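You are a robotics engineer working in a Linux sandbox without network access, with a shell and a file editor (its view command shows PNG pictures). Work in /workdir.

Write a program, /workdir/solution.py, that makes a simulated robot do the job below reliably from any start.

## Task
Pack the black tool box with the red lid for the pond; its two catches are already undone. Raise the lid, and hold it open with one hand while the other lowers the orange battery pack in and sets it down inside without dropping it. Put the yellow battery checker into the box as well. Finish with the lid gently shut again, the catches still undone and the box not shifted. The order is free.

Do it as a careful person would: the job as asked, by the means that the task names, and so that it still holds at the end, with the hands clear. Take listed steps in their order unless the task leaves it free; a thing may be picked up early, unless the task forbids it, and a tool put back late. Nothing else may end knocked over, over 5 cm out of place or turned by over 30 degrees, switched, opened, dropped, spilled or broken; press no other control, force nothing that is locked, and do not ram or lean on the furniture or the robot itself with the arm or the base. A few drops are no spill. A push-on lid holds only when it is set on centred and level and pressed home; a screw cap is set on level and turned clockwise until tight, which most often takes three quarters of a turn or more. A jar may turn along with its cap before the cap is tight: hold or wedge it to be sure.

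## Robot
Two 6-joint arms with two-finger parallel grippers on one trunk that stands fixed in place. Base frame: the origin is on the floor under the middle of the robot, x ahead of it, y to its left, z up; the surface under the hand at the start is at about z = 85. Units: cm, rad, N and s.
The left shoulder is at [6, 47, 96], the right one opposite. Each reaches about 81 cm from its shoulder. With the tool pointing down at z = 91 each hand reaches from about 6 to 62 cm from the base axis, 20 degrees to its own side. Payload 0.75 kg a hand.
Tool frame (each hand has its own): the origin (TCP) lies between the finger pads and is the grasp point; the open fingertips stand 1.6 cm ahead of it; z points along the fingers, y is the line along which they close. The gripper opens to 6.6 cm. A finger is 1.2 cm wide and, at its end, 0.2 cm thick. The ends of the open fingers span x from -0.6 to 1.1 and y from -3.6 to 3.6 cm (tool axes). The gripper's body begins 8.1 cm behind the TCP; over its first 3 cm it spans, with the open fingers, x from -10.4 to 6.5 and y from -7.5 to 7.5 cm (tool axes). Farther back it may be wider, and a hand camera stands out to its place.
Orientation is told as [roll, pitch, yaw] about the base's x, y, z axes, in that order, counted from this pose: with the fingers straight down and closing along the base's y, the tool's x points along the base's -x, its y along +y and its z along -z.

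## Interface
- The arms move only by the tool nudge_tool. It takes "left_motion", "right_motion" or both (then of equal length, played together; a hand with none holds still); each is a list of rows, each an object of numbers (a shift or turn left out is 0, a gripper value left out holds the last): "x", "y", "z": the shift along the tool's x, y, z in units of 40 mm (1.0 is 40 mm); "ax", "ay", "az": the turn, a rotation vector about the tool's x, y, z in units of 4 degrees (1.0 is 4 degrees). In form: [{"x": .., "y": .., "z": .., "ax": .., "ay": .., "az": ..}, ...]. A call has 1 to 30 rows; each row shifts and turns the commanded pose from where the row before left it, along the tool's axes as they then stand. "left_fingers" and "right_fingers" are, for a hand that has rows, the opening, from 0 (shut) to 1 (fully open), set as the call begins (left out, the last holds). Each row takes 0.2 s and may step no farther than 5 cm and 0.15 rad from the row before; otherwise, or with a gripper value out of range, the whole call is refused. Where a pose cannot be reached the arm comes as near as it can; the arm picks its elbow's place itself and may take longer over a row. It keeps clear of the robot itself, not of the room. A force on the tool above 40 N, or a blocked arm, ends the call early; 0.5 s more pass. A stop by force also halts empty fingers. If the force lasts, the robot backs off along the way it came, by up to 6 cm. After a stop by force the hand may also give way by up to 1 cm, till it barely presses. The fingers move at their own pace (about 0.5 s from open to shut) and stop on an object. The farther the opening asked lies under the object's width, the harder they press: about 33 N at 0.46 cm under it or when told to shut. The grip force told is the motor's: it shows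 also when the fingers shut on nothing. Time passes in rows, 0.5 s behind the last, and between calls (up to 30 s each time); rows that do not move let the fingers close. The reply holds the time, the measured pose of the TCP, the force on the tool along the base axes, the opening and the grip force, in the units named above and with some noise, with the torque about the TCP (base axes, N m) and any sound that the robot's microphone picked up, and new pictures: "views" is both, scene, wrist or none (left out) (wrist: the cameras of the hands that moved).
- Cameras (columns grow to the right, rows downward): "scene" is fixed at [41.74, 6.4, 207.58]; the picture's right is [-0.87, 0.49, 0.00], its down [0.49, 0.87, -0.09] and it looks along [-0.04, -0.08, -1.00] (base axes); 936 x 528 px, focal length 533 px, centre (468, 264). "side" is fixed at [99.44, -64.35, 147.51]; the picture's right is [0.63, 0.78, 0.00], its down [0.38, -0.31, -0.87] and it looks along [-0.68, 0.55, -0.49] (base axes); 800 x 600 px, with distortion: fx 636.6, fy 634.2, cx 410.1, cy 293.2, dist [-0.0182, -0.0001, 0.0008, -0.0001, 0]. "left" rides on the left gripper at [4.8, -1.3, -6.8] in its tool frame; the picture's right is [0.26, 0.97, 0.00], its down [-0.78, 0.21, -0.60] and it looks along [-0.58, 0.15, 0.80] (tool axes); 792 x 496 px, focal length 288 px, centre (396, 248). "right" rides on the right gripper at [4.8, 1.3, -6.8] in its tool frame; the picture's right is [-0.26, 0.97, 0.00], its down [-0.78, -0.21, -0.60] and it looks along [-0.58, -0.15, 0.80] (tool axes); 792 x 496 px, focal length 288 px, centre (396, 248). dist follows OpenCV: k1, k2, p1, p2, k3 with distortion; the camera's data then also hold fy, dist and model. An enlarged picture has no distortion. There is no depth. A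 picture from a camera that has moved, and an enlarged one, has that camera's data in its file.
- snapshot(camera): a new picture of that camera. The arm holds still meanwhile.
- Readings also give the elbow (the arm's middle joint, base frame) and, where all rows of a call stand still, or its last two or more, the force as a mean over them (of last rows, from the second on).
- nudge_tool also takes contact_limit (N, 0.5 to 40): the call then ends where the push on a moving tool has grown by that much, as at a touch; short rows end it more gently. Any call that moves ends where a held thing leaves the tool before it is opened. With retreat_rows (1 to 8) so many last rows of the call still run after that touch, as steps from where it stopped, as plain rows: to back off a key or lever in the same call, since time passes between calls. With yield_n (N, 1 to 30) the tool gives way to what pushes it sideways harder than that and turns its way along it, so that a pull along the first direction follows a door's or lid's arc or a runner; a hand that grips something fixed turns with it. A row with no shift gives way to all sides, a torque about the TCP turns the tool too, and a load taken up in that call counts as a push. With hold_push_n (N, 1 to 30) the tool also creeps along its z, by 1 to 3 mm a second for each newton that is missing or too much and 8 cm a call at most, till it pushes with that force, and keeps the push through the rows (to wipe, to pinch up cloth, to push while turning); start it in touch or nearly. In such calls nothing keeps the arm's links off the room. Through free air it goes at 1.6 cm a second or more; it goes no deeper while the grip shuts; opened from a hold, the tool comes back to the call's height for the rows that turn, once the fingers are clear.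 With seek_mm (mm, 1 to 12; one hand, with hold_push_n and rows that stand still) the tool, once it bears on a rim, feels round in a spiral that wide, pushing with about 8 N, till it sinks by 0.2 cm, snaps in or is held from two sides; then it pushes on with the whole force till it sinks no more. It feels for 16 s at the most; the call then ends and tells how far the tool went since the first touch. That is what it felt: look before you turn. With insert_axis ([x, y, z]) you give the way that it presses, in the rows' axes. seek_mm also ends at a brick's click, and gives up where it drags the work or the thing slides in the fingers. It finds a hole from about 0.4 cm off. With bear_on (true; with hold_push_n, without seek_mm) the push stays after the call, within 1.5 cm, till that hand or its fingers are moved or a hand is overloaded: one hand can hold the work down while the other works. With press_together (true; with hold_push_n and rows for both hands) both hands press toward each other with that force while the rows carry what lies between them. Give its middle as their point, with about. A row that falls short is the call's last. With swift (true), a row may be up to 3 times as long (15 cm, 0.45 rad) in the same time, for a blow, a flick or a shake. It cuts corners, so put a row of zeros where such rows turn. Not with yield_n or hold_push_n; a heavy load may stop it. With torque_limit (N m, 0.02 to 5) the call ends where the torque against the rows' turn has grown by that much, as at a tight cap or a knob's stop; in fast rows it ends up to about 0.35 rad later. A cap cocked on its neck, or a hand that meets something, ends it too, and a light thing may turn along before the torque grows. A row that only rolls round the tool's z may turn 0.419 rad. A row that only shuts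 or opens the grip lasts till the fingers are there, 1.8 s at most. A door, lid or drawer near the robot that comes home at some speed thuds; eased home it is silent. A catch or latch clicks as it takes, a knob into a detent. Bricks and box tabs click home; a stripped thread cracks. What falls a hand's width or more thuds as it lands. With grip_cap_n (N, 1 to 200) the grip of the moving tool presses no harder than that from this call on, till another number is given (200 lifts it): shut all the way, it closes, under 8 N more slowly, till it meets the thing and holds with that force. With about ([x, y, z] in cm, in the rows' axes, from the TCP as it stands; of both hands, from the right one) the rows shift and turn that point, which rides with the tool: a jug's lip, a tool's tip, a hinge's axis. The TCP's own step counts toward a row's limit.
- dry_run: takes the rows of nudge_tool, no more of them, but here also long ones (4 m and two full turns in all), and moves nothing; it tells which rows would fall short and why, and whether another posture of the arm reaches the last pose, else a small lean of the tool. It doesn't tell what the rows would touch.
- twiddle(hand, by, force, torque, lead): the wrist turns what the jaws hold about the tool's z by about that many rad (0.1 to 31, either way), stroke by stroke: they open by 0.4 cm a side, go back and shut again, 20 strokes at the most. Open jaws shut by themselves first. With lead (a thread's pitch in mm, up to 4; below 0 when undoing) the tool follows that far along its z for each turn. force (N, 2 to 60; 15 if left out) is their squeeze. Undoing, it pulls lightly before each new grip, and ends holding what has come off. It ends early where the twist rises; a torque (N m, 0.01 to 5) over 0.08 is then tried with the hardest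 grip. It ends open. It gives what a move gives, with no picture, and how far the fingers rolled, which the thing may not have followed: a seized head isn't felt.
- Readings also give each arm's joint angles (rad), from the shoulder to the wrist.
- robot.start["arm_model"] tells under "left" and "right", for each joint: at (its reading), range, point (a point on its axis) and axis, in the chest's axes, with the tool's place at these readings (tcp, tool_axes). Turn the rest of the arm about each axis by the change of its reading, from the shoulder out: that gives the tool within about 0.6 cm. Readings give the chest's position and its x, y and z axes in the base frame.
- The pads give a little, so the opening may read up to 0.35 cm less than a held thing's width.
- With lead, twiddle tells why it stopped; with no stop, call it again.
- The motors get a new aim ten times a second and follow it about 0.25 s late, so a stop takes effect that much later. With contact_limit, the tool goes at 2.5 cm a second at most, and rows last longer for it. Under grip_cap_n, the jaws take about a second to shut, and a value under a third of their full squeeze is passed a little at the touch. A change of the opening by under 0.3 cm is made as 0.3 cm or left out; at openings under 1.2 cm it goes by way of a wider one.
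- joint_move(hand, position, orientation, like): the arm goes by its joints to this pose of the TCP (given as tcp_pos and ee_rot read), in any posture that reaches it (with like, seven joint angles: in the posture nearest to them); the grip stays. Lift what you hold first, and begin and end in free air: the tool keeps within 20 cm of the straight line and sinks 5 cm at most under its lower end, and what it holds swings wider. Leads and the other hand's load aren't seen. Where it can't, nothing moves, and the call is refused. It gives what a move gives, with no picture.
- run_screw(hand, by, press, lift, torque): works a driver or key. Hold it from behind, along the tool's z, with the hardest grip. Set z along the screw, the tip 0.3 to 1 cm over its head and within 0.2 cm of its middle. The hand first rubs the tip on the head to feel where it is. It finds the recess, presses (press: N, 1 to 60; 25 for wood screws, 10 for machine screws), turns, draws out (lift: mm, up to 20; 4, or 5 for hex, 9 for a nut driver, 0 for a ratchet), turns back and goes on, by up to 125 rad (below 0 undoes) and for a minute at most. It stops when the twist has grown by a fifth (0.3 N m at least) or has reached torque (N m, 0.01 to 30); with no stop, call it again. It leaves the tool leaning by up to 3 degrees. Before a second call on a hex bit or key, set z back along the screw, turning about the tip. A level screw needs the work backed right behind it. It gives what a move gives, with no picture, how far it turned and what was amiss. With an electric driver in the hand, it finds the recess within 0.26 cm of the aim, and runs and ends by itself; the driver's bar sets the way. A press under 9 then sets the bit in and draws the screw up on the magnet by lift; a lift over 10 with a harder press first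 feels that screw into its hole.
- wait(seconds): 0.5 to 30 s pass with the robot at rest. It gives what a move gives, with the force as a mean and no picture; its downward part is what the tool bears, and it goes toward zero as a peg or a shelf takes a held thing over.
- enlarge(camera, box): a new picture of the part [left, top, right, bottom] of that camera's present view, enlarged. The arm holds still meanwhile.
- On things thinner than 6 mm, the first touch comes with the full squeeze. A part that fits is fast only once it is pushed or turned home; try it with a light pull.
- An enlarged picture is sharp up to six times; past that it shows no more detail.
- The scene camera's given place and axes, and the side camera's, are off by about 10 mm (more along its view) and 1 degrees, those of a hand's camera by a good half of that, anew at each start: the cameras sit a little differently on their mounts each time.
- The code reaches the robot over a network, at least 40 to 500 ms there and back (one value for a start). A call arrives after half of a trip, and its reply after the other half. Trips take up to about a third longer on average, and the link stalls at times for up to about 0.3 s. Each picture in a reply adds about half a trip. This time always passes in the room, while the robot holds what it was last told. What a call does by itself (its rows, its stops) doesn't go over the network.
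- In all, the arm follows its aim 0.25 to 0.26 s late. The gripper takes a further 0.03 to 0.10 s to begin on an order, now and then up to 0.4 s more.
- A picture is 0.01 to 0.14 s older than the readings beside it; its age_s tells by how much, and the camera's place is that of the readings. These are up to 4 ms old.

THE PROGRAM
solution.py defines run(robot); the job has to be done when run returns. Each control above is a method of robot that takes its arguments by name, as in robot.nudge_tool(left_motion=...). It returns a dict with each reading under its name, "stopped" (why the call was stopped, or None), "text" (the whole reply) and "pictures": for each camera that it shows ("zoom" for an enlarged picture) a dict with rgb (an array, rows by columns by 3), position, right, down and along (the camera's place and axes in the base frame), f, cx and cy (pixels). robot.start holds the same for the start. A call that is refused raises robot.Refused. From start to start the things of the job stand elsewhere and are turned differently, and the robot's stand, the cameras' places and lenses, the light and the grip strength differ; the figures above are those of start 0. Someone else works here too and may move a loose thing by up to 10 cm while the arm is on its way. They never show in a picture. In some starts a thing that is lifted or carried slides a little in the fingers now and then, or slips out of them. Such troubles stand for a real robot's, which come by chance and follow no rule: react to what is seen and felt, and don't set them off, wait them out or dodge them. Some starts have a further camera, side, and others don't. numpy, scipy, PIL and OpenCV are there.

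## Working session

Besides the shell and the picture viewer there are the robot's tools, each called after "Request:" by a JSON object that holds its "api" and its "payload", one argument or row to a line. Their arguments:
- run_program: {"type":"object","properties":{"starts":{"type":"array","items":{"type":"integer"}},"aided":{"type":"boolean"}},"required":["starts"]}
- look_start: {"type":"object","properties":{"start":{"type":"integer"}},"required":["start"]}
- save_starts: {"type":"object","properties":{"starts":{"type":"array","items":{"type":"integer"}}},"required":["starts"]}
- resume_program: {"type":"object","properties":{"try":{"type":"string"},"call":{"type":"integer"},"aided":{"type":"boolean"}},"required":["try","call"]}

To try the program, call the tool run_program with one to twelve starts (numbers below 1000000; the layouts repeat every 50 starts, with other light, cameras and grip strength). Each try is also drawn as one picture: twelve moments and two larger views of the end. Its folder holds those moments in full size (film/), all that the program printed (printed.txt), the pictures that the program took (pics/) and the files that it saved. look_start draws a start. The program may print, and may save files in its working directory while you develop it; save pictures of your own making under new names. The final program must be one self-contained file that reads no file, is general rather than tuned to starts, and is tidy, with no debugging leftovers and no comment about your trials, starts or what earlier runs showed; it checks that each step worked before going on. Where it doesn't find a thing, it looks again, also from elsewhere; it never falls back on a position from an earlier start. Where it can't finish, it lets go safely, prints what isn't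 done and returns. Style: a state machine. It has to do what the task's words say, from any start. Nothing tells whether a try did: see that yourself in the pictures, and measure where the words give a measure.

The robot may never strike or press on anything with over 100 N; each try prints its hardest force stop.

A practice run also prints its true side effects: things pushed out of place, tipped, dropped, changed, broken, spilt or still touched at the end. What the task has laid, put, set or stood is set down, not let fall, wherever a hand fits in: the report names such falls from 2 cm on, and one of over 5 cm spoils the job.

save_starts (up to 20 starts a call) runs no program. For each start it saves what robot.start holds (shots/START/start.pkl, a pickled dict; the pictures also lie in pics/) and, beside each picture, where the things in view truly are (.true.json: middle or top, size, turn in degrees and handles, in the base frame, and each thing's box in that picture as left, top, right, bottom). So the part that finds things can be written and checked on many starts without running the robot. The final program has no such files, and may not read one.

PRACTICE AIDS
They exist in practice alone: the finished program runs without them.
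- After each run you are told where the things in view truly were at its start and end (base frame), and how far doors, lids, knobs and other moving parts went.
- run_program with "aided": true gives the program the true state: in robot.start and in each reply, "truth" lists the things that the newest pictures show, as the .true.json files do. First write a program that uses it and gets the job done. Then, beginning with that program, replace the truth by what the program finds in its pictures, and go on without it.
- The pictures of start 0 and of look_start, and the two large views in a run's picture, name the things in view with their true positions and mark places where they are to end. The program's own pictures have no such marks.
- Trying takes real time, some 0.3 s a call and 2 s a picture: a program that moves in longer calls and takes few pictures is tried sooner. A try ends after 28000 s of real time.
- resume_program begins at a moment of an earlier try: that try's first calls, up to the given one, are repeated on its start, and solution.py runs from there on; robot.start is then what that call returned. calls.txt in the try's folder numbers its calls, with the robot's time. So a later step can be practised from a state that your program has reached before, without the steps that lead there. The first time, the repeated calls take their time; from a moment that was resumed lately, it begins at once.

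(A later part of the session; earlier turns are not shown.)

```bash
cd /workdir/dev; cat p4_belief.py p5_arm.py
```

```text
# ---------------------------------------------------------------- what is known, and how well

SLOTS = {"box": [30, 30, 3], "station": [30, 30, 3], "lid": [1e-4], "pack": [30, 30, 3], "checker": [30, 30, 3],
         "scene": [0.013, 0.013, 0.013, 0.8, 0.8, 1.8]}
for _hand in ("left", "right"):
    SLOTS[_hand + " offsets"] = [0.018, 0.014, 0.014, 0.04, 0.035, 0.05]
    SLOTS[_hand + " play"] = [0.004, 0.006, 0.005, 0.007, 0.007, 0.009]
    SLOTS[_hand + " mount"] = [0.007, 0.007, 0.007, 0.35, 0.35, 0.6]


class Belief:
    """A Kalman filter over the things' places and the errors of the cameras and the joints' readings."""

    def __init__(self):
        ends = np.cumsum([len(spread) for spread in SLOTS.values()])
        self.slot = {name: slice(end - len(SLOTS[name]), end) for name, end in zip(SLOTS, ends)}
        self.x = np.zeros(ends[-1])
        self.cov = np.diag(np.concatenate(list(SLOTS.values())) ** 2)

    def __getitem__(self, name):
        return self.x[self.slot[name]]

    def restart(self, name, value, spread):
        """Forget one entry and take it to be value, give or take spread."""
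        k = self.slot[name]
        self.x[k] = value
        self.cov[k, :] = self.cov[:, k] = 0
        self.cov[k, k] = np.diag(np.square(spread))

    def loosen(self, name, spread):
        """Allow that an entry has changed by about this much."""
        k = self.slot[name]
        self.cov[k, k] += np.diag(np.square(spread))

    def loosen_jointly(self, **changes):
        """Allow that some entries have changed together, by about this much either way."""
        change = np.zeros(len(self.x))
        for name, value in changes.items():
            change[self.slot[name]] = value
        self.cov = self.cov + np.outer(change, change)

    def copy(self, source, name):
        a, b = self.slot[source], self.slot[name]
        self.x[b] = self.x[a]
        self.cov[b, :] = self.cov[a, :]
        self.cov[:, b] = self.cov[:, a]

    def fade(self, name, keep):
        """Let an entry drift back toward zero; keep is the part of it that stays."""
        k = self.slot[name]
        self.x[k] *= keep
        self.cov[k, :] *= keep[:, None]
        self.cov[:, k] *= keep
        self.cov[k, k] += np.diag((1 - keep ** 2) * np.square(SLOTS[name]))

    def best_of(self, attempt, choices):
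        """Make an attempt with each choice, and keep only what the one with the highest result above 0 has learnt.
        Gives that result and choice."""
        x, cov = self.x, self.cov
        best = 0, None, x, cov
        for choice in choices:
            self.x, self.cov = x.copy(), cov.copy()
            result = attempt(choice)
            if result > best[0]:
                best = result, choice, self.x, self.cov
        self.x, self.cov = best[2:]
        return best[:2]

    def place(self, name):
        """Pose of a thing's frame."""
        if name == "lid":
            return self.place("box") @ lid_swing(self["lid"][0])
        return on_bench(*self[name])

    def spread_of(self, pose_of):
        """pose_of(), its derivative by the entries, and its covariance."""
        pose, saved = pose_of(), self.x
        moved = []
        for d in 1e-5 * np.eye(len(saved)):
            self.x = saved + d
            moved.append(pose_of())
        self.x = saved
        steps = inv(pose) @ np.array(moved)
        slope = np.hstack([Rotation.from_matrix(steps[:, :3, :3]).as_rotvec(), steps[:, :3, 3]]).T / 1e-5
        return pose, slope, slope @ self.cov @ slope.T + np.diag([1e-6] * 3 + [1e-3] * 3)

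    def observe(self, view, image, edges, pose_of, least, share, count=25, loose=(0,) * 6):
        """Fit a model whose pose in the camera's frame is pose_of(), give or take the twist loose.
        Learn from the fit if it is good."""
        guess, slope, prior = self.spread_of(pose_of)
        prior += np.diag(np.square(loose))
        fit = search(view, image, edges, guess, prior, least)
        fit.good = fit.share >= share and fit.count >= count and fit.x @ np.linalg.solve(prior, fit.x) < 40
        if fit.good:
            gain = self.cov @ slope.T @ np.linalg.inv(prior)
            self.x = self.x + gain @ fit.x
            self.x = self.x + gain @ untwist(inv(pose_of()) @ fit.pose)
            self.cov = self.cov - gain @ (prior - fit.cov) @ gain.T
        return fit


# ---------------------------------------------------------------- moving

class Trouble(Exception):
    """A step didn't work."""


def read_pose(reply, hand):
    roll, pitch, yaw = reply[hand + "_ee_rot"]
    return frame(rot(2, yaw) @ rot(1, pitch) @ rot(0, roll) @ np.diag([-1.0, 1, -1]), reply[hand + "_tcp_pos"])


class Arm:
    """One arm, steered in true angles: its readings plus the errors that the belief holds."""

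    FRICTION = np.radians([0.15, 0.8, 0.42, 0.1, 0.25, 0.15])

    def __init__(self, robot, belief, hand):
        self.robot, self.belief, self.hand = robot, belief, hand
        self.kin = Kinematics(robot.start, hand)
        self.side = np.sign(self.kin.shoulder[1])
        self.readings, self.heard_thud = self.kin.from_readings(robot.start[hand + "_joint angles"]), False
        self.take(robot.start)
        self.mount = inv(read_pose(robot.start, hand)) @ View(robot.start["pictures"][hand]).pose
        self.rest()
        self.home = self.readings.copy()
        self.load, self.trail = None, []

    def take(self, reply):
        before, self.readings = self.readings, self.kin.from_readings(reply[self.hand + "_joint angles"])
        self.measured, self.width = read_pose(reply, self.hand), reply[self.hand + "_width"]
        self.heard_thud |= "thud" in reply.get("text", "")
        self.belief.fade(self.hand + " play", np.full(6, np.exp(-np.abs(self.readings - before).max() / 0.8)))

    def rest(self):
        """Take the command to be where the arm stands."""
        self.command, self.aim = self.measured, self.readings
        self.lead, self.drag = np.zeros(6), np.zeros(6)

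    def check_command(self):
        """In free air, an arm that stands far off its aim has had its command changed; take that over."""
        length, turn = gap(self.kin.forward(self.aim), self.measured)
        if length > 0.9 or turn > 0.022:
            self.aim, self.lead = self.readings, np.zeros(6)
            self.command = self.kin.forward(self.aim + self.FRICTION * self.drag)

    def error(self):
        return self.belief[self.hand + " offsets"] + self.belief[self.hand + " play"]

    @property
    def q(self):
        return self.readings + self.error()

    @property
    def pose(self):
        return self.kin.forward(self.q)

    def angles_for(self, poses):
        return self.kin.inverse(poses, np.sign(self.readings[4]))

    def balls(self):
        return hand_balls(self.kin, self.q, self.width)

    def eye(self):
        """The camera's pose in the tool's frame."""
        return self.mount @ twist(self.belief[self.hand + " mount"])

    def camera(self, view):
        """The true pose of the camera when it took this picture."""
        return self.kin.forward(view.readings + self.error()) @ self.eye()

    def look(self, picture=None):
        view = View(picture or self.robot.snapshot(camera=self.hand)["pictures"][self.hand])
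        view.readings = self.angles_for(view.pose @ inv(self.mount))
        view.camera = lambda: self.camera(view)
        for hull in finger_hulls(self.width):
            view.cover(apply(inv(self.eye()), hull))
        return view

    def send(self, poses, step, pause=0, fingers=None, **options):
        """Command the poses in rows of at most step cm."""
        rows, ends, last = [], [], self.command
        for pose in poses:
            length, turn = gap(last, pose)
            count, first = max(1, int(np.ceil(max(length / step, turn / min(0.13, 0.06 * step))))), last
            for k in range(1, count + 1):
                end = blend(first, pose, k / count)
                v = untwist(inv(last) @ end)
                rows.append(dict(zip(("ax", "ay", "az", "x", "y", "z"),
                                     map(float, np.concatenate([np.degrees(v[:3]), v[3:]]) / 4))))
                ends.append(last := end)
        rows, ends = rows + [{}] * pause, ends + [last] * pause
        if fingers is not None:
            options[self.hand + "_fingers"] = float(np.clip(fingers / FULL_OPENING, 0, 1))
        for k in range(0, len(rows), 30):
            reply = self.robot.nudge_tool(**{self.hand + "_motion": rows[k:k + 30]}, **options)
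            self.take(reply)
            self.command = ends[min(k + 30, len(ends)) - 1]
            length, turn = gap(self.command, self.measured)
            if "out of reach" in reply["text"]:
                place = self.command if "short by 0.0 cm" in reply["text"] else self.measured
                self.command = frame(self.measured[:3, :3], place[:3, 3])
            if reply["stopped"] or length > 7 or turn > 0.25:
                self.rest()
                raise Trouble(reply["stopped"] or f"the {self.hand} arm fell short")

    def follow(self, path, step=3.0, **options):
        """Go along true angles, leading each joint by its friction in the direction that it moves."""
        commands = []
        for aim in np.asarray(path) - self.error() + self.lead:
            self.drag, self.aim = np.clip(self.drag + (aim - self.aim) / 0.0015, -1, 1), aim
            commands.append(aim + self.FRICTION * self.drag)
        self.send(self.kin.forward(np.array(commands)), step, **options)

    def catch_up(self, q, gain=1.0):
        """Lead the joints by what they lag behind the true angles q."""
        self.lead = np.clip(self.lead + gain * (q - self.q), -0.06, 0.06)

    def settle(self, q, within=0.15, tries=5):
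        """Take up the joints' lag until the tool stands at the true angles q."""
        for _ in range(tries):
            length, turn = gap(self.pose, self.kin.forward(q))
            if length < within and turn < 0.02:
                break
            self.catch_up(q)
            self.follow([q], pause=1)

    def glide(self, pose, step=1.0, within=0.15, tries=5):
        """Go straight to a true pose, and note in the trail where from."""
        first = self.pose
        self.trail.append(first)
        length, turn = gap(first, pose)
        count = int(max(length / step, turn / 0.06)) + 1
        path = self.angles_for(np.array([blend(first, pose, k / count) for k in range(1, count + 1)]))
        self.follow(path, 1.3 * step)
        self.settle(path[-1], within, tries)

    def flip_wrist(self):
        """Bend the wrist the other way, which only a move by the joints can do."""
        q = self.readings * [1, 1, 1, 1, -1, 1]
        pose = self.kin.forward(q)
        turn = Rotation.from_matrix(pose[:3, :3] @ np.diag([-1, 1, -1])).as_euler("xyz")
        self.take(self.robot.joint_move(hand=self.hand, position=pose[:3, 3].tolist(), orientation=turn.tolist(),
                                        like=self.kin.to_readings(q)))
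        self.rest()
        if self.readings[4] * q[4] < 0:
            raise Trouble(f"the {self.hand} wrist didn't turn over")

    def retreat(self):
        """Go back along the trail."""
        trail, self.trail = self.trail, []
        for pose in reversed(trail):
            self.glide(pose, 1.2, 0.7)
            self.trail = []

    def grip(self, opening):
        self.send([], 1, pause=4, fingers=opening)
```

```bash
cd /workdir/dev; cat p6_plan.py
```

```text
# ---------------------------------------------------------------- planning

CLUTTER_TOP = BENCH_Z + 13.5


def outside(a, b):
    """Signed distance from a prism, given the signed distances from its side and from its ends."""
    return np.hypot(np.maximum(a, 0), np.maximum(b, 0)) + np.minimum(np.maximum(a, b), 0)


def block_distance(p, block):
    d = np.abs(p - block.mean(0)) - (block[1] - block[0]) / 2
    return outside(outside(d[..., 0], d[..., 1]), d[..., 2])


def tub_distance(p, block, plate):
    """Distance from the four walls of a block and from its plate at the height plate."""
    d = np.abs(p - block.mean(0)) - (block[1] - block[0]) / 2
    ring = outside(d[..., 0], d[..., 1])
    walls = outside(np.abs(ring + WALL / 2) - WALL / 2, d[..., 2])
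    return walls if plate is None else np.minimum(walls, outside(ring, np.abs(p[..., 2] - plate) - WALL / 2))


def ball_gaps(centres, radii, others, other_radii):
    """For each ball, the gap to the nearest of the others."""
    square = (centres ** 2).sum(-1)[..., None] - 2 * centres @ others.T + (others ** 2).sum(-1)
    return (np.sqrt(np.maximum(square, 0)) - other_radii).min(-1) - radii


class Room:
    """What an arm keeps clear of: the box with its lid at an angle, and balls over other things."""

    def __init__(self, box, angle, balls=(), clutter=None):
        self.box, self.angle, self.balls, self.clutter = box, angle, list(balls), clutter

    def body_gaps(self, centres, radii):
        p = apply(inv(self.box), centres)
        p[..., 1] = np.abs(p[..., 1])
        return np.minimum(tub_distance(p, BODY, None), block_distance(p, CATCHES[1])) - radii

    def lid_gaps(self, centres, radii):
        p = apply(inv(self.box @ lid_swing(self.angle)), centres)
        return np.minimum.reduce([tub_distance(p, LID, LID_TOP - WALL / 2), block_distance(p, LID_FRONT),
                                  block_distance(p, HANDLE)]) - radii

    def gaps(self, centres, radii):
        gaps = np.minimum(self.body_gaps(centres, radii), self.lid_gaps(centres, radii))
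        for others in self.balls:
            gaps = np.minimum(gaps, ball_gaps(centres, radii, *others))
        return gaps

    def bench_gaps(self, centres, radii):
        """Gaps to the bench and to whatever else stands on it."""
        gaps = centres[..., 2] - BENCH_Z
        if self.clutter is not None:
            gaps = np.minimum(gaps, outside(self.clutter(centres), centres[..., 2] - CLUTTER_TOP))
        return gaps - radii


def optimise(score, low, high, first=1500, rounds=14, seeds=(), batch=240):
    """A good point of a score that takes many points at once, and its score."""
    rng = np.random.default_rng(0)
    low, high = np.array(low, float), np.array(high, float)
    xs = np.vstack([rng.uniform(low, high, (first, len(low))), *seeds])
    values = score(xs)
    for k in range(rounds):
        keep = np.argsort(-values)[:max(2, int(30 * 0.75 ** k))]
        xs, values = xs[keep], values[keep]
        shape = (len(xs), batch // len(xs), len(low))
        steps = 0.15 * 0.82 ** k * (high - low) * rng.normal(size=shape) * (rng.random(shape) < 0.5)
        steps[:, 0] = 0
        trials = np.clip(xs[:, None] + steps, low, high)
        results = score(trials.reshape(-1, len(low))).reshape(shape[:2])
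        xs, values = trials[np.arange(len(xs)), results.argmax(1)], results.max(1)
    return xs[values.argmax()], values.max()


ANGLES = np.radians(np.arange(0, 106, 5))
STANDOFF, AJAR = 5.0, 0.12


def lid_grips():
    """Ways to pinch the lid: what is pinched, its thickness, the opening to come with, the tool's pose."""
    def tip_at(r, point):
        return [frame(r @ rot(2, flip), point) @ shift(x=-0.3, z=-TIP) for flip in (0, np.pi)]

    for lean in np.radians(np.arange(-60, 61, 10)):
        for cock in np.radians([-30, -22, -11, 0, 11, 22, 30]):
            r = rot(1, cock) @ pointing(np.pi / 2, np.pi / 2 - lean)
            middle = np.array([0, -3.5 * np.sin(lean), BAR[:, 2].mean()])
            for pose in tip_at(r, middle + (1.2 - 0.55 * abs(cock)) * r[:, 2]):
                yield "bar", 1.74, 5.0 - 2.2 * abs(cock), pose
    for swivel in np.radians([-42, -30, -15, 0, 15, 30, 42]):
        tips = [HALF_DEPTH + 0.3 + 0.5 * abs(np.sin(swivel)), 1.9 * np.sin(swivel), LIP[:, 2].mean()]
        for pose in tip_at(pointing(np.pi + swivel, 0, np.pi / 2), tips):
            yield "lip", 0.9, 3.6, pose
    for end in (-1, 1):
        for x in (-2.0, 1.0, 4.0):
            for dip in np.radians([-35, -50, -65, -80]):
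                for pose in tip_at(pointing(np.pi, dip), [x, end * (HALF_LENGTH - WALL / 2), RIM + 2.8]):
                    yield "side", WALL, 4.0, pose
        for swivel in np.radians([0, 15, 30, 45]):
            tips = [HALF_DEPTH - WALL / 2, end * (16.2 - 2.6 * np.tan(swivel)), RIM + 2.6]
            for pose in tip_at(pointing(-end * np.pi / 2, swivel - np.pi / 2), tips):
                yield "front", WALL, 4.0, pose


class Hold:
    """One arm's pinch on the lid. At each of ANGLES: the arm's angles q, whether it can be there (ok),
    whether it can also come and go there (door), and how near its limits it is (strain)."""

    def __init__(self, hand, kin, box, bend, part, thickness, opening, grip):
        self.hand, self.bend, self.part = hand, bend, part
        self.thickness, self.opening, self.grip = thickness, opening, grip
        q = kin.inverse(box @ lid_swing(ANGLES) @ grip @ shift(z=-np.array([0, STANDOFF]))[:, None], bend)
        self.q, slack, self.worth = q[0], kin.slack(q), 0
        if slack[0].max() < 0:
            return
        self.centres, self.radii = hand_balls(kin, q, opening)
        room = Room(box, ANGLES)
        gaps = np.minimum(room.body_gaps(self.centres, self.radii), room.bench_gaps(self.centres, self.radii))
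        gaps[..., :FINGERS_FROM] = np.minimum(gaps, room.lid_gaps(self.centres, self.radii) + 0.8)[..., :FINGERS_FROM]
        if part == "lip":
            gaps[..., FINGERS_FROM:] += 4.0
        gaps, pace = gaps.min(-1), np.abs(np.gradient(self.q, axis=0)).max(-1)
        fine = (slack > 0) & (gaps > 1.2) & (pace < 0.3)
        self.ok, self.door = fine[0], fine.all(0) & (np.abs(q[0] - q[1]).max(-1) < 0.9)
        cock = abs(grip[2, 1]) if part == "bar" else 0
        self.strain = (np.clip(1 - slack[0] / 0.15, 0, 1) + np.clip(1 - (gaps[0] - 1.2) / 1.5, 0, 1)
                       + np.clip(pace / 0.15 - 1, 0, 1) + 1.5 * cock + 0.4 * (bend < 0))
        first = np.cumsum(np.diff(self.ok, prepend=False))
        for stretch in np.unique(first[self.door]):
            within = first == stretch
            self.worth = max(self.worth, (1 - 0.15 * self.strain)[within].sum() + 8 * (self.door & within)[0])


class LidWays:
    """The ways to move the lid, as a graph. A state is a hold at one of ANGLES, or the lid
    with no hand on it: shut, or lying wide open."""

    GRASP_COST = {"bar": 1.0, "lip": 1.2, "side": 1.0, "front": 1.2}

    def __init__(self, arms, box):
        groups = {}
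        for hand, arm in arms.items():
            for hold in (Hold(hand, arm.kin, box, bend, *grip) for grip in lid_grips() for bend in (1, -1)):
                if hold.worth:
                    groups.setdefault((hand, hold.part, hold.grip[1, 3] > 0), []).append(hold)
        self.holds = [hold for group in groups.values() for hold in sorted(group, key=lambda h: -h.worth)[:6]]
        n = len(ANGLES)
        self.shut, self.wide = n * len(self.holds), n * len(self.holds) + 1
        self.edges = []
        for i, a in enumerate(self.holds):
            for k in np.flatnonzero(a.ok[1:] & a.ok[:-1]):
                self.edges.append((i * n + k, i * n + k + 1, 0.01 + 0.03 * a.strain[k:k + 2].sum()))
            if a.door[0]:
                self.edges.append((self.shut, i * n, self.GRASP_COST[a.part] / 2 + 0.2 * a.strain[0]))
            if a.door[-1]:
                self.edges.append((self.wide, i * n + n - 1, 3 + self.GRASP_COST[a.part] / 2 + 0.2 * a.strain[-1]))
            for j, b in enumerate(self.holds[:i]):
                for k in np.flatnonzero((a.door & b.door)[:-1]) if a.hand != b.hand else ():
                    gap = ball_gaps(a.centres[:, k], a.radii, b.centres[:, k].reshape(-1, 3), np.tile(b.radii, 2)).min()
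                    if gap > 2:
                        cost = (self.GRASP_COST[a.part] + self.GRASP_COST[b.part]) / 2
                        self.edges.append((i * n + k, j * n + k, cost + 0.3 * (a.strain[k] + b.strain[k]) + 2 / gap))

    def parts(self, state):
        """A state's hold and the number of its angle."""
        if state >= self.shut:
            return None, 0 if state == self.shut else len(ANGLES) - 1
        return self.holds[state // len(ANGLES)], state % len(ANGLES)

    def state_near(self, hold, q):
        """The state of a hold whose arm stands at the angles q."""
        return self.holds.index(hold) * len(ANGLES) + np.where(hold.ok, np.abs(hold.q - q).sum(1), np.inf).argmin()

    def costs_from(self, state, busy=None):
        """The cost of getting to each state, and each one's forerunner, with the hand busy left out."""
        edges = [e for e in self.edges if not any(s < self.shut and self.parts(s)[0].hand == busy for s in e[:2])]
        a, b, cost = np.array(edges).reshape(-1, 3).T
        graph = csr_matrix((cost, (a.astype(int), b.astype(int))), (self.wide + 1,) * 2)
        return dijkstra(graph, False, state, return_predecessors=True)

    def least_raised(self, start):
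        """The state with the lid just off the box that lies best on the way from start to the shut lid."""
        costs = self.costs_from(start)[0] + self.costs_from(self.shut)[0]
        return costs[2:self.shut:len(ANGLES)].argmin() * len(ANGLES) + 2

    def lowest_below(self, goal, busy):
        """The state with the lowest lid from which the goal can be reached without the hand busy."""
        costs = self.costs_from(goal, busy)[0]
        if np.isfinite(costs[self.shut]):
            return self.shut
        return min(np.flatnonzero(np.isfinite(costs)), key=lambda state: (self.parts(state)[1], costs[state]))

    def way(self, start, goal, busy=None):
        costs, before = self.costs_from(goal, busy)
        if not np.isfinite(costs[start]):
            raise Trouble("no way to move the lid")
        states = [start]
        while states[-1] != goal:
            states.append(before[states[-1]])
        return states


def grasp_on(size, tilt):
    """The tool's pose in a block's frame, closing across its y, tilted about that line."""
    tilt = np.asarray(tilt, float)
    tips = max(0.7, size[2] / 2 - 0.5) + 0.5 * np.abs(np.sin(tilt))
    return shift(z=tips) @ frame(pointing(0 * tilt, np.pi / 2 - tilt)) @ shift(x=-0.3, z=-TIP)


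def sliding(x, z, turn):
    """A move of the tool against what it holds, within the plane of the pads."""
    return shift(z=TIP - 0.5) @ frame(rot(1, turn), [x, 0, z + 0.5 - TIP])


def cover_balls(size):
    """Balls that cover a block which stands on its frame's origin."""
    counts = np.ceil(np.array(size) / 3.05).astype(int)
    cell = size / counts
    centres = (np.indices(counts).reshape(3, -1).T + 0.5) * cell - [size[0] / 2, size[1] / 2, 0]
    return centres, np.full(len(centres), 0.42 * np.linalg.norm(cell))


TILTS = np.linspace(-0.7, 0.7, 15)


def plan_stow(kin, room, size, tilts=TILTS, worth=9.0, slide=np.eye(4)):
    """A way down into the box for a block: the tool's poses from the floor up, the grasp's tilt, the gap on the way.
    worth tells how well the block can be picked up at each of the tilts, slide how it has moved in the fingers."""
    load, load_radii = cover_balls(size)
    rise = np.array([0, 2.5, 5, 7.5, 10, 12.5, 15.5])
    early, late = np.clip((rise - 1) / 6.5, 0, 1), np.clip((rise - 7.5) / 8, 0, 1)

    def way(xs):
        x, y, yaw, lean = (xs[:, k, None] + early * xs[:, k + 4, None] + late * xs[:, k + 8, None] for k in range(4))
        poses = room.box @ shift(x, y, FLOOR + rise) @ frame(rot(2, yaw) @ rot(1, xs[:, 3, None] - lean))
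        return poses, kin.inverse(poses @ grasp_on(size, xs[:, 3, None]) @ slide)

    def score(xs):
        poses, q = way(xs)
        value = np.minimum(2.5 + 20 * kin.slack(q).min(-1), 10 - 12 * np.abs(np.diff(q, axis=1)).max((1, 2)))
        value = np.minimum(value, np.interp(xs[:, 3], tilts, worth + 0 * tilts) + 0.5)
        near = value > np.sort(value)[-min(len(xs), 400)] - 1e-9
        centres, radii = hand_balls(kin, q[near], min(FULL_OPENING, size[1] + 2.0))
        load_gaps = room.gaps(apply(poses[near], load), load_radii).min(-1) + 0.5
        gaps = np.minimum(room.gaps(centres, radii).min(-1), load_gaps)
        low = centres[:, 0, :FINGERS_FROM, 2] - radii[:FINGERS_FROM] - BENCH_Z - FLOOR
        value[near] = np.minimum(value[near], np.minimum(gaps.min(-1), low.min(-1) + 0.5))
        value -= 0.01 * np.linalg.norm(poses[:, 0, :3, 3] - kin.shoulder, axis=1) - 0.5
        return np.where(near, value, value - 20) - 0.02 * np.abs(xs[:, 4:] * [1, 1, 8, 8, 0.5, 0.5, 4, 4]).sum(1)

    best, value = optimise(score, [-6, -16, -3.3, tilts[0], -4, -4, -0.4, -0.3, -10, -10, -0.5, -0.5],
                           [6, 16, 3.3, tilts[-1], 4, 4, 0.4, 0.3, 10, 10, 0.5, 0.5])
    return kin.forward(way(best[None])[1][0]), best[3], value


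def plan_route(kin, room, start, goal, width, load=None, margin=4.0):
    """Joint angles that lead from start to goal well clear of the room; near the ends less will do."""
    s = np.linspace(0, 1, 29)[:, None]
    bumps = np.sin(np.pi * s * [1, 2, 3]) / [1, 1.6, 3]

    def way(xs):
        return start + s * (goal - start) + bumps @ xs.reshape(-1, 3, 6)

    def gaps_at(q):
        centres, radii = hand_balls(kin, q, width)
        tool = kin.forward(q)
        if load is not None:
            centres, radii = np.concatenate([centres, apply(tool, load[0])], -2), np.concatenate([radii, load[1]])
        own = np.linalg.norm(centres - kin.shoulder + [0, 0, 4], axis=-1) - radii - 8
        low = room.bench_gaps(centres, radii) + 1.5
        own[..., len(PALM):FINGERS_FROM] = low[..., FINGERS_FROM - 4:FINGERS_FROM] = np.inf
        return np.stack([np.minimum(room.gaps(centres, radii), own).min(-1), low.min(-1)], -1), tool[..., :3, 3]

    end_gaps, _ = gaps_at(np.array([start, goal]))
    least_slack = min(0, kin.slack(start), kin.slack(goal)) - 0.02

    def lack(xs):
        q = way(xs)
        gaps, places = gaps_at(q)
        steps = np.linalg.norm(np.diff(places, axis=1), axis=-1) + 8 * np.abs(np.diff(q, axis=1)).max(-1)
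        gone = np.concatenate([np.zeros((len(xs), 1)), np.cumsum(steps, 1)], 1)[..., None]
        wanted = np.minimum(end_gaps[0] + 0.12 * gone, end_gaps[1] + 0.12 * (gone[:, -1:] - gone)) - 0.3
        short = np.maximum((wanted.clip(max=margin) - gaps).max(-1), 30 * (least_slack - kin.slack(q))).clip(0)
        return short.max(1), short.mean(1), gone[:, -1, 0], gaps[..., 0].min(1)

    def score(xs):
        worst, mean, length, _ = lack(xs)
        return -worst - mean - 0.01 * length

    best = np.zeros(18)
    if lack(best[None])[0][0] > 0:
        reach = np.tile([0.6, 0.8, 0.8, 1.0, 0.8, 0.8], 3)
        seeds = np.random.default_rng(0).normal(size=(150, 18)) * reach * np.repeat([0.4, 0.1, 0.0], 6)
        best, _ = optimise(score, -reach, reach, 30, 9, [seeds], 100)
    worst, _, _, least = lack(best[None])
    if end_gaps[1, 0] < -1 or (worst[0] > 0.5 and least[0] < min(1.5, end_gaps[:, 0].min() - 0.5)):
        raise Trouble("no clear way for the arm")
    return way(best)[0]


def plan_looks(arm, room, point, near, far, count):
    """Postures, unlike each other, from which the hand's camera sees a point well."""
    rng = np.random.default_rng(0)
    n = 3000
    ray = np.column_stack([rng.uniform(-0.35, 0.35, n), rng.uniform(-0.55, -0.35, n), np.ones(n)])
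    seen = apply(arm.mount, ray / np.linalg.norm(ray, axis=1)[:, None] * rng.uniform(near, far, (n, 1)))
    r = pointing(rng.uniform(-np.pi, np.pi, n), rng.uniform(0.3, np.pi / 2, n), rng.uniform(-np.pi, np.pi, n))
    q = arm.kin.inverse(frame(r, point - (r @ seen[..., None])[..., 0]))
    q = q[(arm.kin.slack(q) > 0.1) & (np.abs(q[:, 3]) < 1.6) & (np.abs(q[:, 5]) < 2.3)]
    centres, radii = hand_balls(arm.kin, q, FULL_OPENING)
    q = q[np.minimum(room.gaps(centres, radii), room.bench_gaps(centres, radii) + 10 * (radii > 4.4)).min(-1) > 7]
    chosen = []
    while len(q) and len(chosen) < count:
        unlike = np.min([np.linalg.norm(q - c, axis=1) for c in chosen], 0) if chosen else -np.abs(q - arm.q).max(1)
        chosen.append(q[unlike.argmax()])
    return chosen


# The tool at a grasp, just short of it, and where it first looks from.
BACK = shift(z=np.array([0, -6.0, -12.0]))


def lifting(tool):
    """The two poses by which the tool takes a thing up from this one."""
    return [shift(z=2.5) @ tool, shift(z=3.0) @ tool @ shift(z=-5.5)]


def plan_picks(kin, room, pose, size, tilts=TILTS, rolls=np.radians([0, -8, 8, -16, 16])):
    """For each tilt, the best pose of the tool to grasp a block with, and its gap.
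    Where there is no room for a square grasp, the tool leans sideways by one of the rolls."""
    rolls, middle = np.tile(rolls, 2) * min(1, size[2] / 3.5), shift(z=size[2] / 2)
    turns = frame(rot(2, np.repeat([0, np.pi], len(rolls) // 2)) @ rot(0, rolls))
    turns = shift(z=np.maximum(0, 3.3 * np.abs(rolls) + 1.0 - size[2] / 2)) @ middle @ turns @ inv(middle)
    tools = pose @ turns @ grasp_on(size, tilts)[:, None]
    q = kin.inverse(np.concatenate([tools @ BACK[:, None, None], lifting(tools)]))
    centres, radii = hand_balls(kin, q, FULL_OPENING)
    low = centres[0, ..., :FINGERS_FROM, 2] - radii[:FINGERS_FROM] - BENCH_Z
    gaps = room.gaps(centres, radii)
    if pose[2, 3] > BENCH_Z + RIM:
        gaps[..., FINGERS_FROM:] += 2.5
    value = np.minimum.reduce([gaps.min((0, 3)), low.min(-1) + 1.0, 1.5 + 20 * kin.slack(q).min(0),
                               10 - 6 * np.abs(q - q[0]).max((0, 3))]).clip(max=np.where(rolls, 1.9, 3.5))
    value += 0.1 * (room.bench_gaps(centres, radii)[..., :len(PALM)].min((0, 3)).clip(-6, 2) - 2) - 3 * np.abs(rolls)
    return tools[np.arange(len(tilts)), value.argmax(1)], value.max(1)


def plan_pass(giver, taker, room, size, tilts, worth, taker_tilt):
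    """A place on the shut lid where one arm can set a block down and the other can take it up:
    the giver's pose there and the tilt of its grasp."""
    best = (0.0,)
    for x, y in [(x, y) for x in (-6, -3, 0, 3, 6) for y in (-16, -14.5, -12, -6, 0, 6, 12, 14.5, 16)]:
        for yaw in np.arange(12) * np.pi / 12:
            pose = room.box @ frame(rot(2, yaw), [x, y, LID_TOP])
            foot = apply(inv(room.box) @ pose, corners(standing_block(size)))
            centres, radii = cover_balls(size + [0, 3, 0])
            if ((np.abs(foot[:, :2]) > [HALF_DEPTH - 1, HALF_LENGTH - 1]).any()
                    or (block_distance(apply(inv(room.box) @ pose, centres), HANDLE) - radii).min() < 1):
                continue
            taking = plan_picks(taker, room, pose, size, np.array([taker_tilt]), np.zeros(1))[1][0]
            if taking < 0:
                continue
            tools, giving = plan_picks(giver, room, pose, size, tilts, np.zeros(1))
            value = np.minimum(giving, worth).clip(max=taking) + 0.1 * (giving + worth + taking) - 0.3 * np.abs(tilts)
            best = max(best, (value.max(), tools[value.argmax()], tilts[value.argmax()]), key=lambda b: b[0])
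    if len(best) == 1:
        raise Trouble("no place on the lid that both arms reach")
    return best[1:]
```

```bash
cd /workdir/dev; sed -n 1,400p p7_job.py
```

```text
# ---------------------------------------------------------------- the job

class Thing:
    """A loose block. size is as it rests now, level the height of what it rests on. While an arm
    carries it, its entry in the belief tells how it has slid and turned between the fingers.
    berth is a place in the box (box frame) that is kept free for it."""

    def __init__(self, belief, name, size, tint):
        self.belief, self.name, self.size, self.tint = belief, name, np.array(size), tint
        self.level, self.found, self.packed, self.lost = 0.0, False, False, False
        self.carrier = self.tilt = self.seat = self.taken_at = self.berth = None
        self.clues = []

    @property
    def pose(self):
        return self.belief.place(self.name) @ shift(z=self.level)

    @property
    def slide(self):
        """How it has moved between the fingers since they closed on it."""
        return sliding(*self.belief[self.name] - self.seat)

    @property
    def grasp(self):
        """The pose of the tool that carries it, in its own frame."""
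        return grasp_on(self.size, self.tilt) @ self.slide

    def rests(self):
        """Its sizes on each of its faces, with the narrower side across."""
        return [np.append(np.sort(np.delete(self.size, k))[::-1], self.size[k]) for k in (2, 1, 0)]

    def balls(self, pose=None):
        centres, radii = cover_balls(self.size)
        return apply(self.pose if pose is None else pose, centres), radii

    def fills(self, arm):
        """Whether the fingers stand as wide as they do around it."""
        return abs(arm.width - self.size[1]) < 0.6

    def leave(self):
        """Note that it has left the hand."""
        pose = self.carrier.pose @ inv(self.grasp)
        self.belief.restart(self.name, [*pose[:2, 3], yaw_of(pose)], [0.6, 0.6, 0.06])
        self.clues, self.found = [np.append(pose[:2, 3], BENCH_Z)], False
        self.carrier.load, self.carrier = None, None


class Workplace:
    """The arms, the box and the things, and the ways to see and to handle them."""

    def __init__(self, robot):
        self.robot, self.belief = robot, Belief()
        self.arms = {hand: Arm(robot, self.belief, hand) for hand in ("left", "right")}
        self.things = [Thing(self.belief, "pack", [5.8, 2.8, 5.1], orangeness),
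                       Thing(self.belief, "checker", [8.2, 5.2, 2.2], yellowness)]
        self.clutter = self.ways = self.lid_state = None
        self.box_touched, self.shut_gently, self.aside = False, True, 0.0

    @property
    def hold(self):
        return None if self.lid_state is None else self.ways.parts(self.lid_state)[0]

    def other(self, arm):
        return next(a for a in self.arms.values() if a is not arm)

    def holds_lid(self, arm):
        return self.hold is not None and self.hold.hand == arm.hand

    def free_arms(self):
        return [arm for arm in self.arms.values() if arm.load is None and not self.holds_lid(arm)]

    def box_error(self):
        """How far the box's corners are from its station: where it first stood, unless it was drawn aside."""
        errors = apply(self.belief.place("box") - self.belief.place("station"), corners(BODY))
        return np.linalg.norm(errors, axis=1).max()

    # ---- moving

    def room(self, arm, but=None):
        balls = [self.other(arm).balls()]
        balls += [t.balls() for t in self.things if t.found and t.carrier is None and t is not but]
        return Room(self.belief.place("box"), self.belief["lid"][0], balls, self.clutter)

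    def travel(self, arm, q, opening=None, margin=4.0):
        """Go to true angles by a clear way; a wrist that has to turn over does so high above the bench."""
        if q[4] * arm.q[4] < 0:
            rolls = q if q[4] < 0 else arm.q
            self.travel(arm, np.array([*arm.home[:3], rolls[3], np.copysign(0.45, arm.q[4]), rolls[5]]), opening)
            arm.flip_wrist()
        path = plan_route(arm.kin, self.room(arm), arm.q, q, max(arm.width, opening or 0), arm.load, margin)
        arm.lead *= 0.5
        arm.trail = []
        arm.follow(path[1:], 3.0 if arm.load is None else 2.2, pause=1, fingers=opening)

    def park(self, arm):
        if np.abs(arm.readings - arm.home).max() > 0.1:
            self.travel(arm, arm.home + arm.error())
            arm.check_command()

    # ---- looking

    def mask_arms(self, view, arms):
        for arm in arms:
            centres, radii = arm.balls()
            view.cover_balls(apply(inv(view.camera()), centres), radii + 1.0)
        return view

    def mask_box(self, view, level):
        """The picture without what the box hides of things that rest at this level."""
        view = copy.copy(view)
        if level < RIM:
            view.cover_block(inv(view.camera()) @ self.belief.place("lid"), LID)
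            for wall in UPPER_WALLS:
                view.cover_block(inv(view.camera()) @ self.belief.place("box"), wall)
        return view

    def hand_view(self, arm):
        return self.mask_arms(arm.look(), [self.other(arm)])

    def scene_view(self, around=None):
        """A picture of the fixed camera, whole or enlarged around some points."""
        if around is None:
            view = View(self.robot.snapshot(camera="scene")["pictures"]["scene"])
        else:
            whole = View(self.robot.start["pictures"]["scene"])
            pixels = whole.project(apply(inv(whole.pose @ twist(self.belief["scene"])), around))
            window = np.clip([pixels.min(0) - 20, pixels.max(0) + 20], 0, whole.free.shape[::-1])
            view = View(self.robot.enlarge(camera="scene", box=[int(c) for c in window.ravel()])["pictures"]["zoom"])
        view.camera = lambda: view.pose @ twist(self.belief["scene"])
        return self.mask_arms(view, self.arms.values())

    def hand_views(self, clues=()):
        """Pictures by the free hands: from where they are, of the clues, then of each part of the bench."""
        for arm in self.free_arms():
            yield self.hand_view(arm)
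        bench = [np.array([x, side * y, BENCH_Z]) for x, y in ((42, 30), (42, 0), (25, 20), (42, 60), (62, 25))
                 for side in (1, -1)]
        for k, point in enumerate([*clues, *bench]):
            for arm in sorted(self.free_arms(), key=lambda a: -a.side * point[1])[:1]:
                for q in plan_looks(arm, self.room(arm), point, 28, 48, 2 if k < len(clues) else 1):
                    self.travel(arm, q, margin=7)
                    yield self.hand_view(arm)

    def see_lid(self, view):
        """Measure the lid's pose in a picture; gives the number of edge points that agree."""
        fit = self.belief.observe(view, redness(view), lid_edges,
                                  lambda: inv(view.camera()) @ self.belief.place("lid"), 0.03, 0.4)
        return fit.good * fit.count

    def see_body(self, view):
        """Likewise the body's pose, if the lid is raised: from above, an upright lid alone
        doesn't tell whether it has turned or the box has slid."""
        if self.belief["lid"][0] < 0.6:
            return 0
        view = copy.copy(view)
        view.cover_block(inv(view.camera()) @ self.belief.place("lid"), LID + [[-1], [1]])
        fit = self.belief.observe(view, darkness(view), body_edges,
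                                  lambda: inv(view.camera()) @ self.belief.place("box"), 1.0, 0.6,
                                  loose=[0, 0, 0.003, 0.12, 0.12, 0])
        return fit.good * fit.count

    def see_box(self, view):
        """Measure body and lid where they are thought to be, or farther off if they fit clearly better there."""
        def near(doubt):
            self.belief.loosen("box", doubt * np.array([1, 1, 0.04]))
            self.belief.loosen("lid", [0.04 * doubt if self.hold else 0])
            body, lid = self.see_body(view), self.see_lid(view)
            return lid and (body + lid) * (1 - 0.06 * doubt)
        return self.belief.best_of(near, (0, 2.5))[0]

    def see_box_from_above(self):
        """Find body and lid in the fixed camera's whole picture, then measure them finely in an enlarged one."""
        rough = self.see_box(self.scene_view())
        parts = [apply(self.belief.place(name), corners(block)) for name, block in (("lid", LID), ("box", BODY))]
        view = self.scene_view(np.vstack(parts))
        self.see_body(view)
        return rough + self.see_lid(view)

    def see_lid_anew(self):
        """Look at the lid when it may have moved a little, or turned in the pinch while the box slid under it."""
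        belief = self.belief
        belief.loosen("box", [0.4, 0.4, 0.015])
        belief.loosen("lid", [0.03])
        if self.hold is not None:
            ends = belief.place("box") @ lid_swing(belief["lid"][0] + np.array([-0.05, 0.05])) @ self.hold.grip
            way = ends[1, :3, 3] - ends[0, :3, 3]
            part = 0.5 / max(0.5, abs(way[2]))
            belief.loosen_jointly(box=part * np.append(-way[:2], 0), lid=part * 0.1)
        return self.see_box_from_above()

    def front_of(self, view):
        return frontness(view, inv(view.camera()) @ self.belief.place("box"))

    def find_shut_box(self, view):
        for place in find_boxes(view, view.camera()):
            self.belief.restart("box", place, [2, 2, 0.05])
            self.belief["box"][2] += np.pi * (self.front_of(view) < 0)
            if self.see_lid(view):
                return True
        return False

    def find_lid(self, view):
        """Find the lid again after a mishap: in the hand that holds it, or else shut or wide open."""
        def found_in(state):
            self.belief.loosen("box", [1.5, 1.5, 0.07])
            self.belief.restart("lid", ANGLES[self.ways.parts(state)[1]], [0.08 if hold else 0.005])
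            return self.see_box(view)

        hold = self.hold
        states = [self.ways.state_near(hold, self.arms[hold.hand].q)] if hold else [self.ways.shut, self.ways.wide]
        count, state = self.belief.best_of(found_in, states)
        if count:
            self.lid_state = state
        return count > 0

    def spot(self, thing, view, least=0.6):
        """Look for a thing anywhere in a picture: on the bench, and on the shut lid or in the open box."""
        image, camera, best = thing.tint(view), view.camera(), (least,)
        inner, to_box = LID_TOP if self.belief["lid"][0] < 0.1 else FLOOR, inv(self.belief.place("box"))
        views = {level: self.mask_box(view, level) for level in (0.0, inner)}
        for threshold in (0.42, 0.55, 0.7, 0.85, 1.0):
            for hull, area in blobs((image > threshold) & (view.free > 0), 3, 3):
                point = apply(to_box, view.on_level(hull.mean(0), BENCH_Z + inner + 2, camera))[0]
                level = inner if (np.abs(point[:2]) < [HALF_DEPTH, HALF_LENGTH]).all() else 0.0
                point = view.on_level(hull.mean(0), BENCH_Z + level + 2, camera)
                depth = max(apply(inv(camera), point)[0, 2], 1)
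                reach = min(np.linalg.norm(point - arm.kin.shoulder) for arm in self.arms.values())
                if not 5 < area * (depth / view.f) ** 2 < 150 or reach > 80:
                    continue
                strength = np.percentile(view.sample(image, 0.8 * hull + 0.2 * hull.mean(0)), 75)
                away = min([np.linalg.norm(point - clue) for clue in thing.clues], default=0)
                for k, size in enumerate(thing.rests()):
                    match, place = match_block(views[level], camera, hull, size, BENCH_Z + level)
                    match -= 0.06 * (k > 0) + 0.6 * max(0, 0.85 - strength) + np.clip(0.005 * (away - 10), 0, 0.1)
                    best = max(best, (match, place, size, level, depth), key=lambda b: b[0])
        if len(best) > 1:
            _, place, thing.size, thing.level, depth = best
            self.belief.restart(thing.name, place, [0.6 + 0.01 * depth] * 2 + [0.15])
        return len(best) > 1

    def see_thing(self, thing, view):
        """Find a thing in a picture and measure its pose; if that fails, what was known of it stays."""
        before = self.belief.x.copy(), self.belief.cov.copy(), thing.size, thing.level
        if self.spot(thing, view) and self.belief.observe(
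                self.mask_box(view, thing.level), thing.tint(view), block_edges(thing.size),
                lambda: inv(view.camera()) @ thing.pose, 0.1, 0.6, 40).good:
            return True
        self.belief.x, self.belief.cov, thing.size, thing.level = before
        return False

    def see_load(self, thing):
        """Check that the thing is still between the fingers, and measure how it sits there."""
        arm = thing.carrier
        if not thing.fills(arm):
            raise Trouble(f"the {thing.name} has slipped")
        view, grasp = arm.look(), grasp_on(thing.size, thing.tilt)
        self.belief.loosen(thing.name, [0.5, 0.5, 0.15])
        self.belief.observe(view, thing.tint(view), block_edges(thing.size),
                            lambda: inv(grasp @ sliding(*self.belief[thing.name]) @ arm.eye()), 0.1, 0.5, 15,
                            loose=[0.07, 0, 0.04, 0, 0.2, 0])
        arm.load = thing.balls(inv(thing.grasp))

    # ---- the lid

    def pinches(self, hold):
        return abs(self.arms[hold.hand].width - hold.thickness) < 0.42

    def pinch(self, hold):
        """Bring a free hand to the lid and close it there."""
        arm = self.arms[hold.hand]

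        def target(back):
            return self.belief.place("lid") @ hold.grip @ shift(z=-back)

        if self.hold is None:
            self.park(self.other(arm))
        q = arm.kin.inverse(target(STANDOFF), hold.bend)
        self.travel(arm, q, hold.opening)
        arm.settle(q, 0.4)
        if not self.see_box_from_above() + self.see_lid(self.hand_view(arm)):
            raise Trouble("the lid isn't where it was")
        arm.glide(target(2.0), within=0.25)
        self.see_lid(self.hand_view(arm))
        self.box_touched, self.shut_gently = True, False
        arm.glide(target(0), 0.7)
        arm.grip(0)
        if not self.pinches(hold):
            raise Trouble(f"the {arm.hand} hand missed the lid's {hold.part}")

    def unpinch(self, hold):
        arm = self.arms[hold.hand]
        arm.trail = [arm.pose @ shift(z=-STANDOFF)]
        arm.grip(hold.opening)
        arm.retreat()
        self.see_lid_anew()
        self.shut_gently = self.lid_state == self.ways.shut and not arm.heard_thud

    def lid_path(self, hold, angle, count):
        """Poses of the tool that turn the held lid to an angle and draw the box to its station."""
        belief, parts = self.belief, np.linspace(0, 1, count + 1)[1:]
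        boxes = np.array([blend(belief.place("box"), belief.place("station"), part) for part in parts])
        swings = lid_swing(belief["lid"][0] + parts * (angle - belief["lid"][0]))
        return boxes @ swings @ inv(belief.place("lid")) @ self.arms[hold.hand].pose

    def check_lid(self, hold, angle):
        """See that the held lid has come to an angle."""
        if not self.pinches(hold):
            raise Trouble("the lid slipped away")
        self.belief["box"][:], self.belief["lid"][:] = self.belief["station"], angle
        if not self.see_lid_anew():
            raise Trouble("the lid hasn't followed the hand")

    def turn_lid(self, hold, angle):
        arm, first = self.arms[hold.hand], self.belief["lid"][0]
        count = int(abs(angle - first) / 0.18) + 1
        paths = arm.angles_for(self.lid_path(hold, angle, 4 * count)).reshape(count, 4, 6)
        for path, to in zip(paths, np.linspace(first, angle, count + 1)[1:]):
            if not self.pinches(hold):
                raise Trouble("the lid slipped away")
            arm.follow(path, 0.5 if to < 0.25 else 1.3)
            arm.catch_up(path[-1], 0.7)
        arm.settle(paths[-1, -1], 0.2, 2)
        self.check_lid(hold, angle)

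    def ease_home(self, hold):
        """Lower the lid very slowly by the last bit, go on down until the hand no longer follows, and ease off."""
        arm, poses, pace = self.arms[hold.hand], self.lid_path(hold, 0, 6), 0.1 if hold.part == "lip" else 0.06
        arm.heard_thud = False
        arm.follow(arm.angles_for(poses), pace)
        heights = [np.inf, arm.pose[2, 3]]
        for depth in 0.5 * np.arange(1, 7):
            arm.follow([arm.angles_for(shift(z=-depth) @ poses[-1])], pace)
            heights.append(arm.pose[2, 3])
            if heights[-3] - heights[-1] < 0.3:
                break
        arm.follow([arm.angles_for(shift(z=-0.6) @ arm.pose)], 0.5)
        self.check_lid(hold, 0)

    def swing(self, hold, angle):
        """Turn the held lid to an angle in stages, with the other arm out of its way."""
        self.park(self.other(self.arms[hold.hand]))
        first, last = self.belief["lid"][0], max(angle, AJAR)
        for to in np.linspace(first, last, int(np.ceil(abs(last - first) / 0.45 - 0.1)) + 1)[1:]:
            self.turn_lid(hold, to)
        for _ in range(2):
            if self.box_error() > (1.2 if angle else 0.7) or abs(self.belief["lid"][0] - last) > 0.06:
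                self.turn_lid(hold, last)
        if angle == 0:
            self.ease_home(hold)

    def move_lid(self, goal):
        """Take the lid to a state of the graph."""
        busy = next((arm.hand for arm in self.arms.values() if arm.load is not None), None)
        states = self.ways.way(self.lid_state, goal, busy)
        for state, after in zip(states, states[1:] + [None]):
            old, (new, k) = self.hold, self.ways.parts(state)
            if new is not old and new is not None:
                self.pinch(new)
            self.lid_state = state
            if new is not old and old is not None:
                self.unpinch(old)
            last = after is None or self.ways.parts(after)[0] is not new
            if new is old and new is not None and last and (k == 0 or abs(self.belief["lid"][0] - ANGLES[k]) > 0.07):
                self.swing(new, ANGLES[k])

    def map_lid(self):
        """Work out the ways to move the lid of the shut box at its station."""
        self.ways = LidWays(self.arms, self.belief.place("station"))
        self.lid_state = self.ways.shut

    def draw_box(self, by):
        """Draw the box to the left or right by its lid, just raised, and leave it there shut."""
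        self.move_lid(self.ways.least_raised(self.lid_state))
        count = int(abs(by) / 2.5) + 1
        for _ in range(count):
            for name in ["station"] + [t.name for t in self.things if t.level == FLOOR]:
                self.belief[name][1] += by / count
            self.aside = round(self.aside + by / count, 3)
            self.turn_lid(self.hold, AJAR)
        self.move_lid(self.ways.shut)
        self.map_lid()

    # ---- the things

    def pick(self, arm, thing, tilt):
        """Take a thing up, with the tool tilted about the line along which it closes.
        Gives false, with the hand drawn back, if the thing turns out to have been moved."""
        def grasp():
            return plan_picks(arm.kin, self.room(arm, thing), thing.pose, thing.size, np.array([tilt]))[0][0]

        tool, size = grasp(), thing.size
        self.travel(arm, arm.kin.inverse(tool @ BACK[-1]), FULL_OPENING)
        for back in BACK[-2::-1]:
            thing.clues, before = [thing.pose[:3, 3]], thing.pose
            thing.found = self.see_thing(thing, self.hand_view(arm))
            if not thing.found or gap(before, thing.pose)[0] > 2 or (size != thing.size).any():
                arm.retreat()
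                return False
            turn = wrap(yaw_of(thing.pose) - yaw_of(before), np.pi)
```

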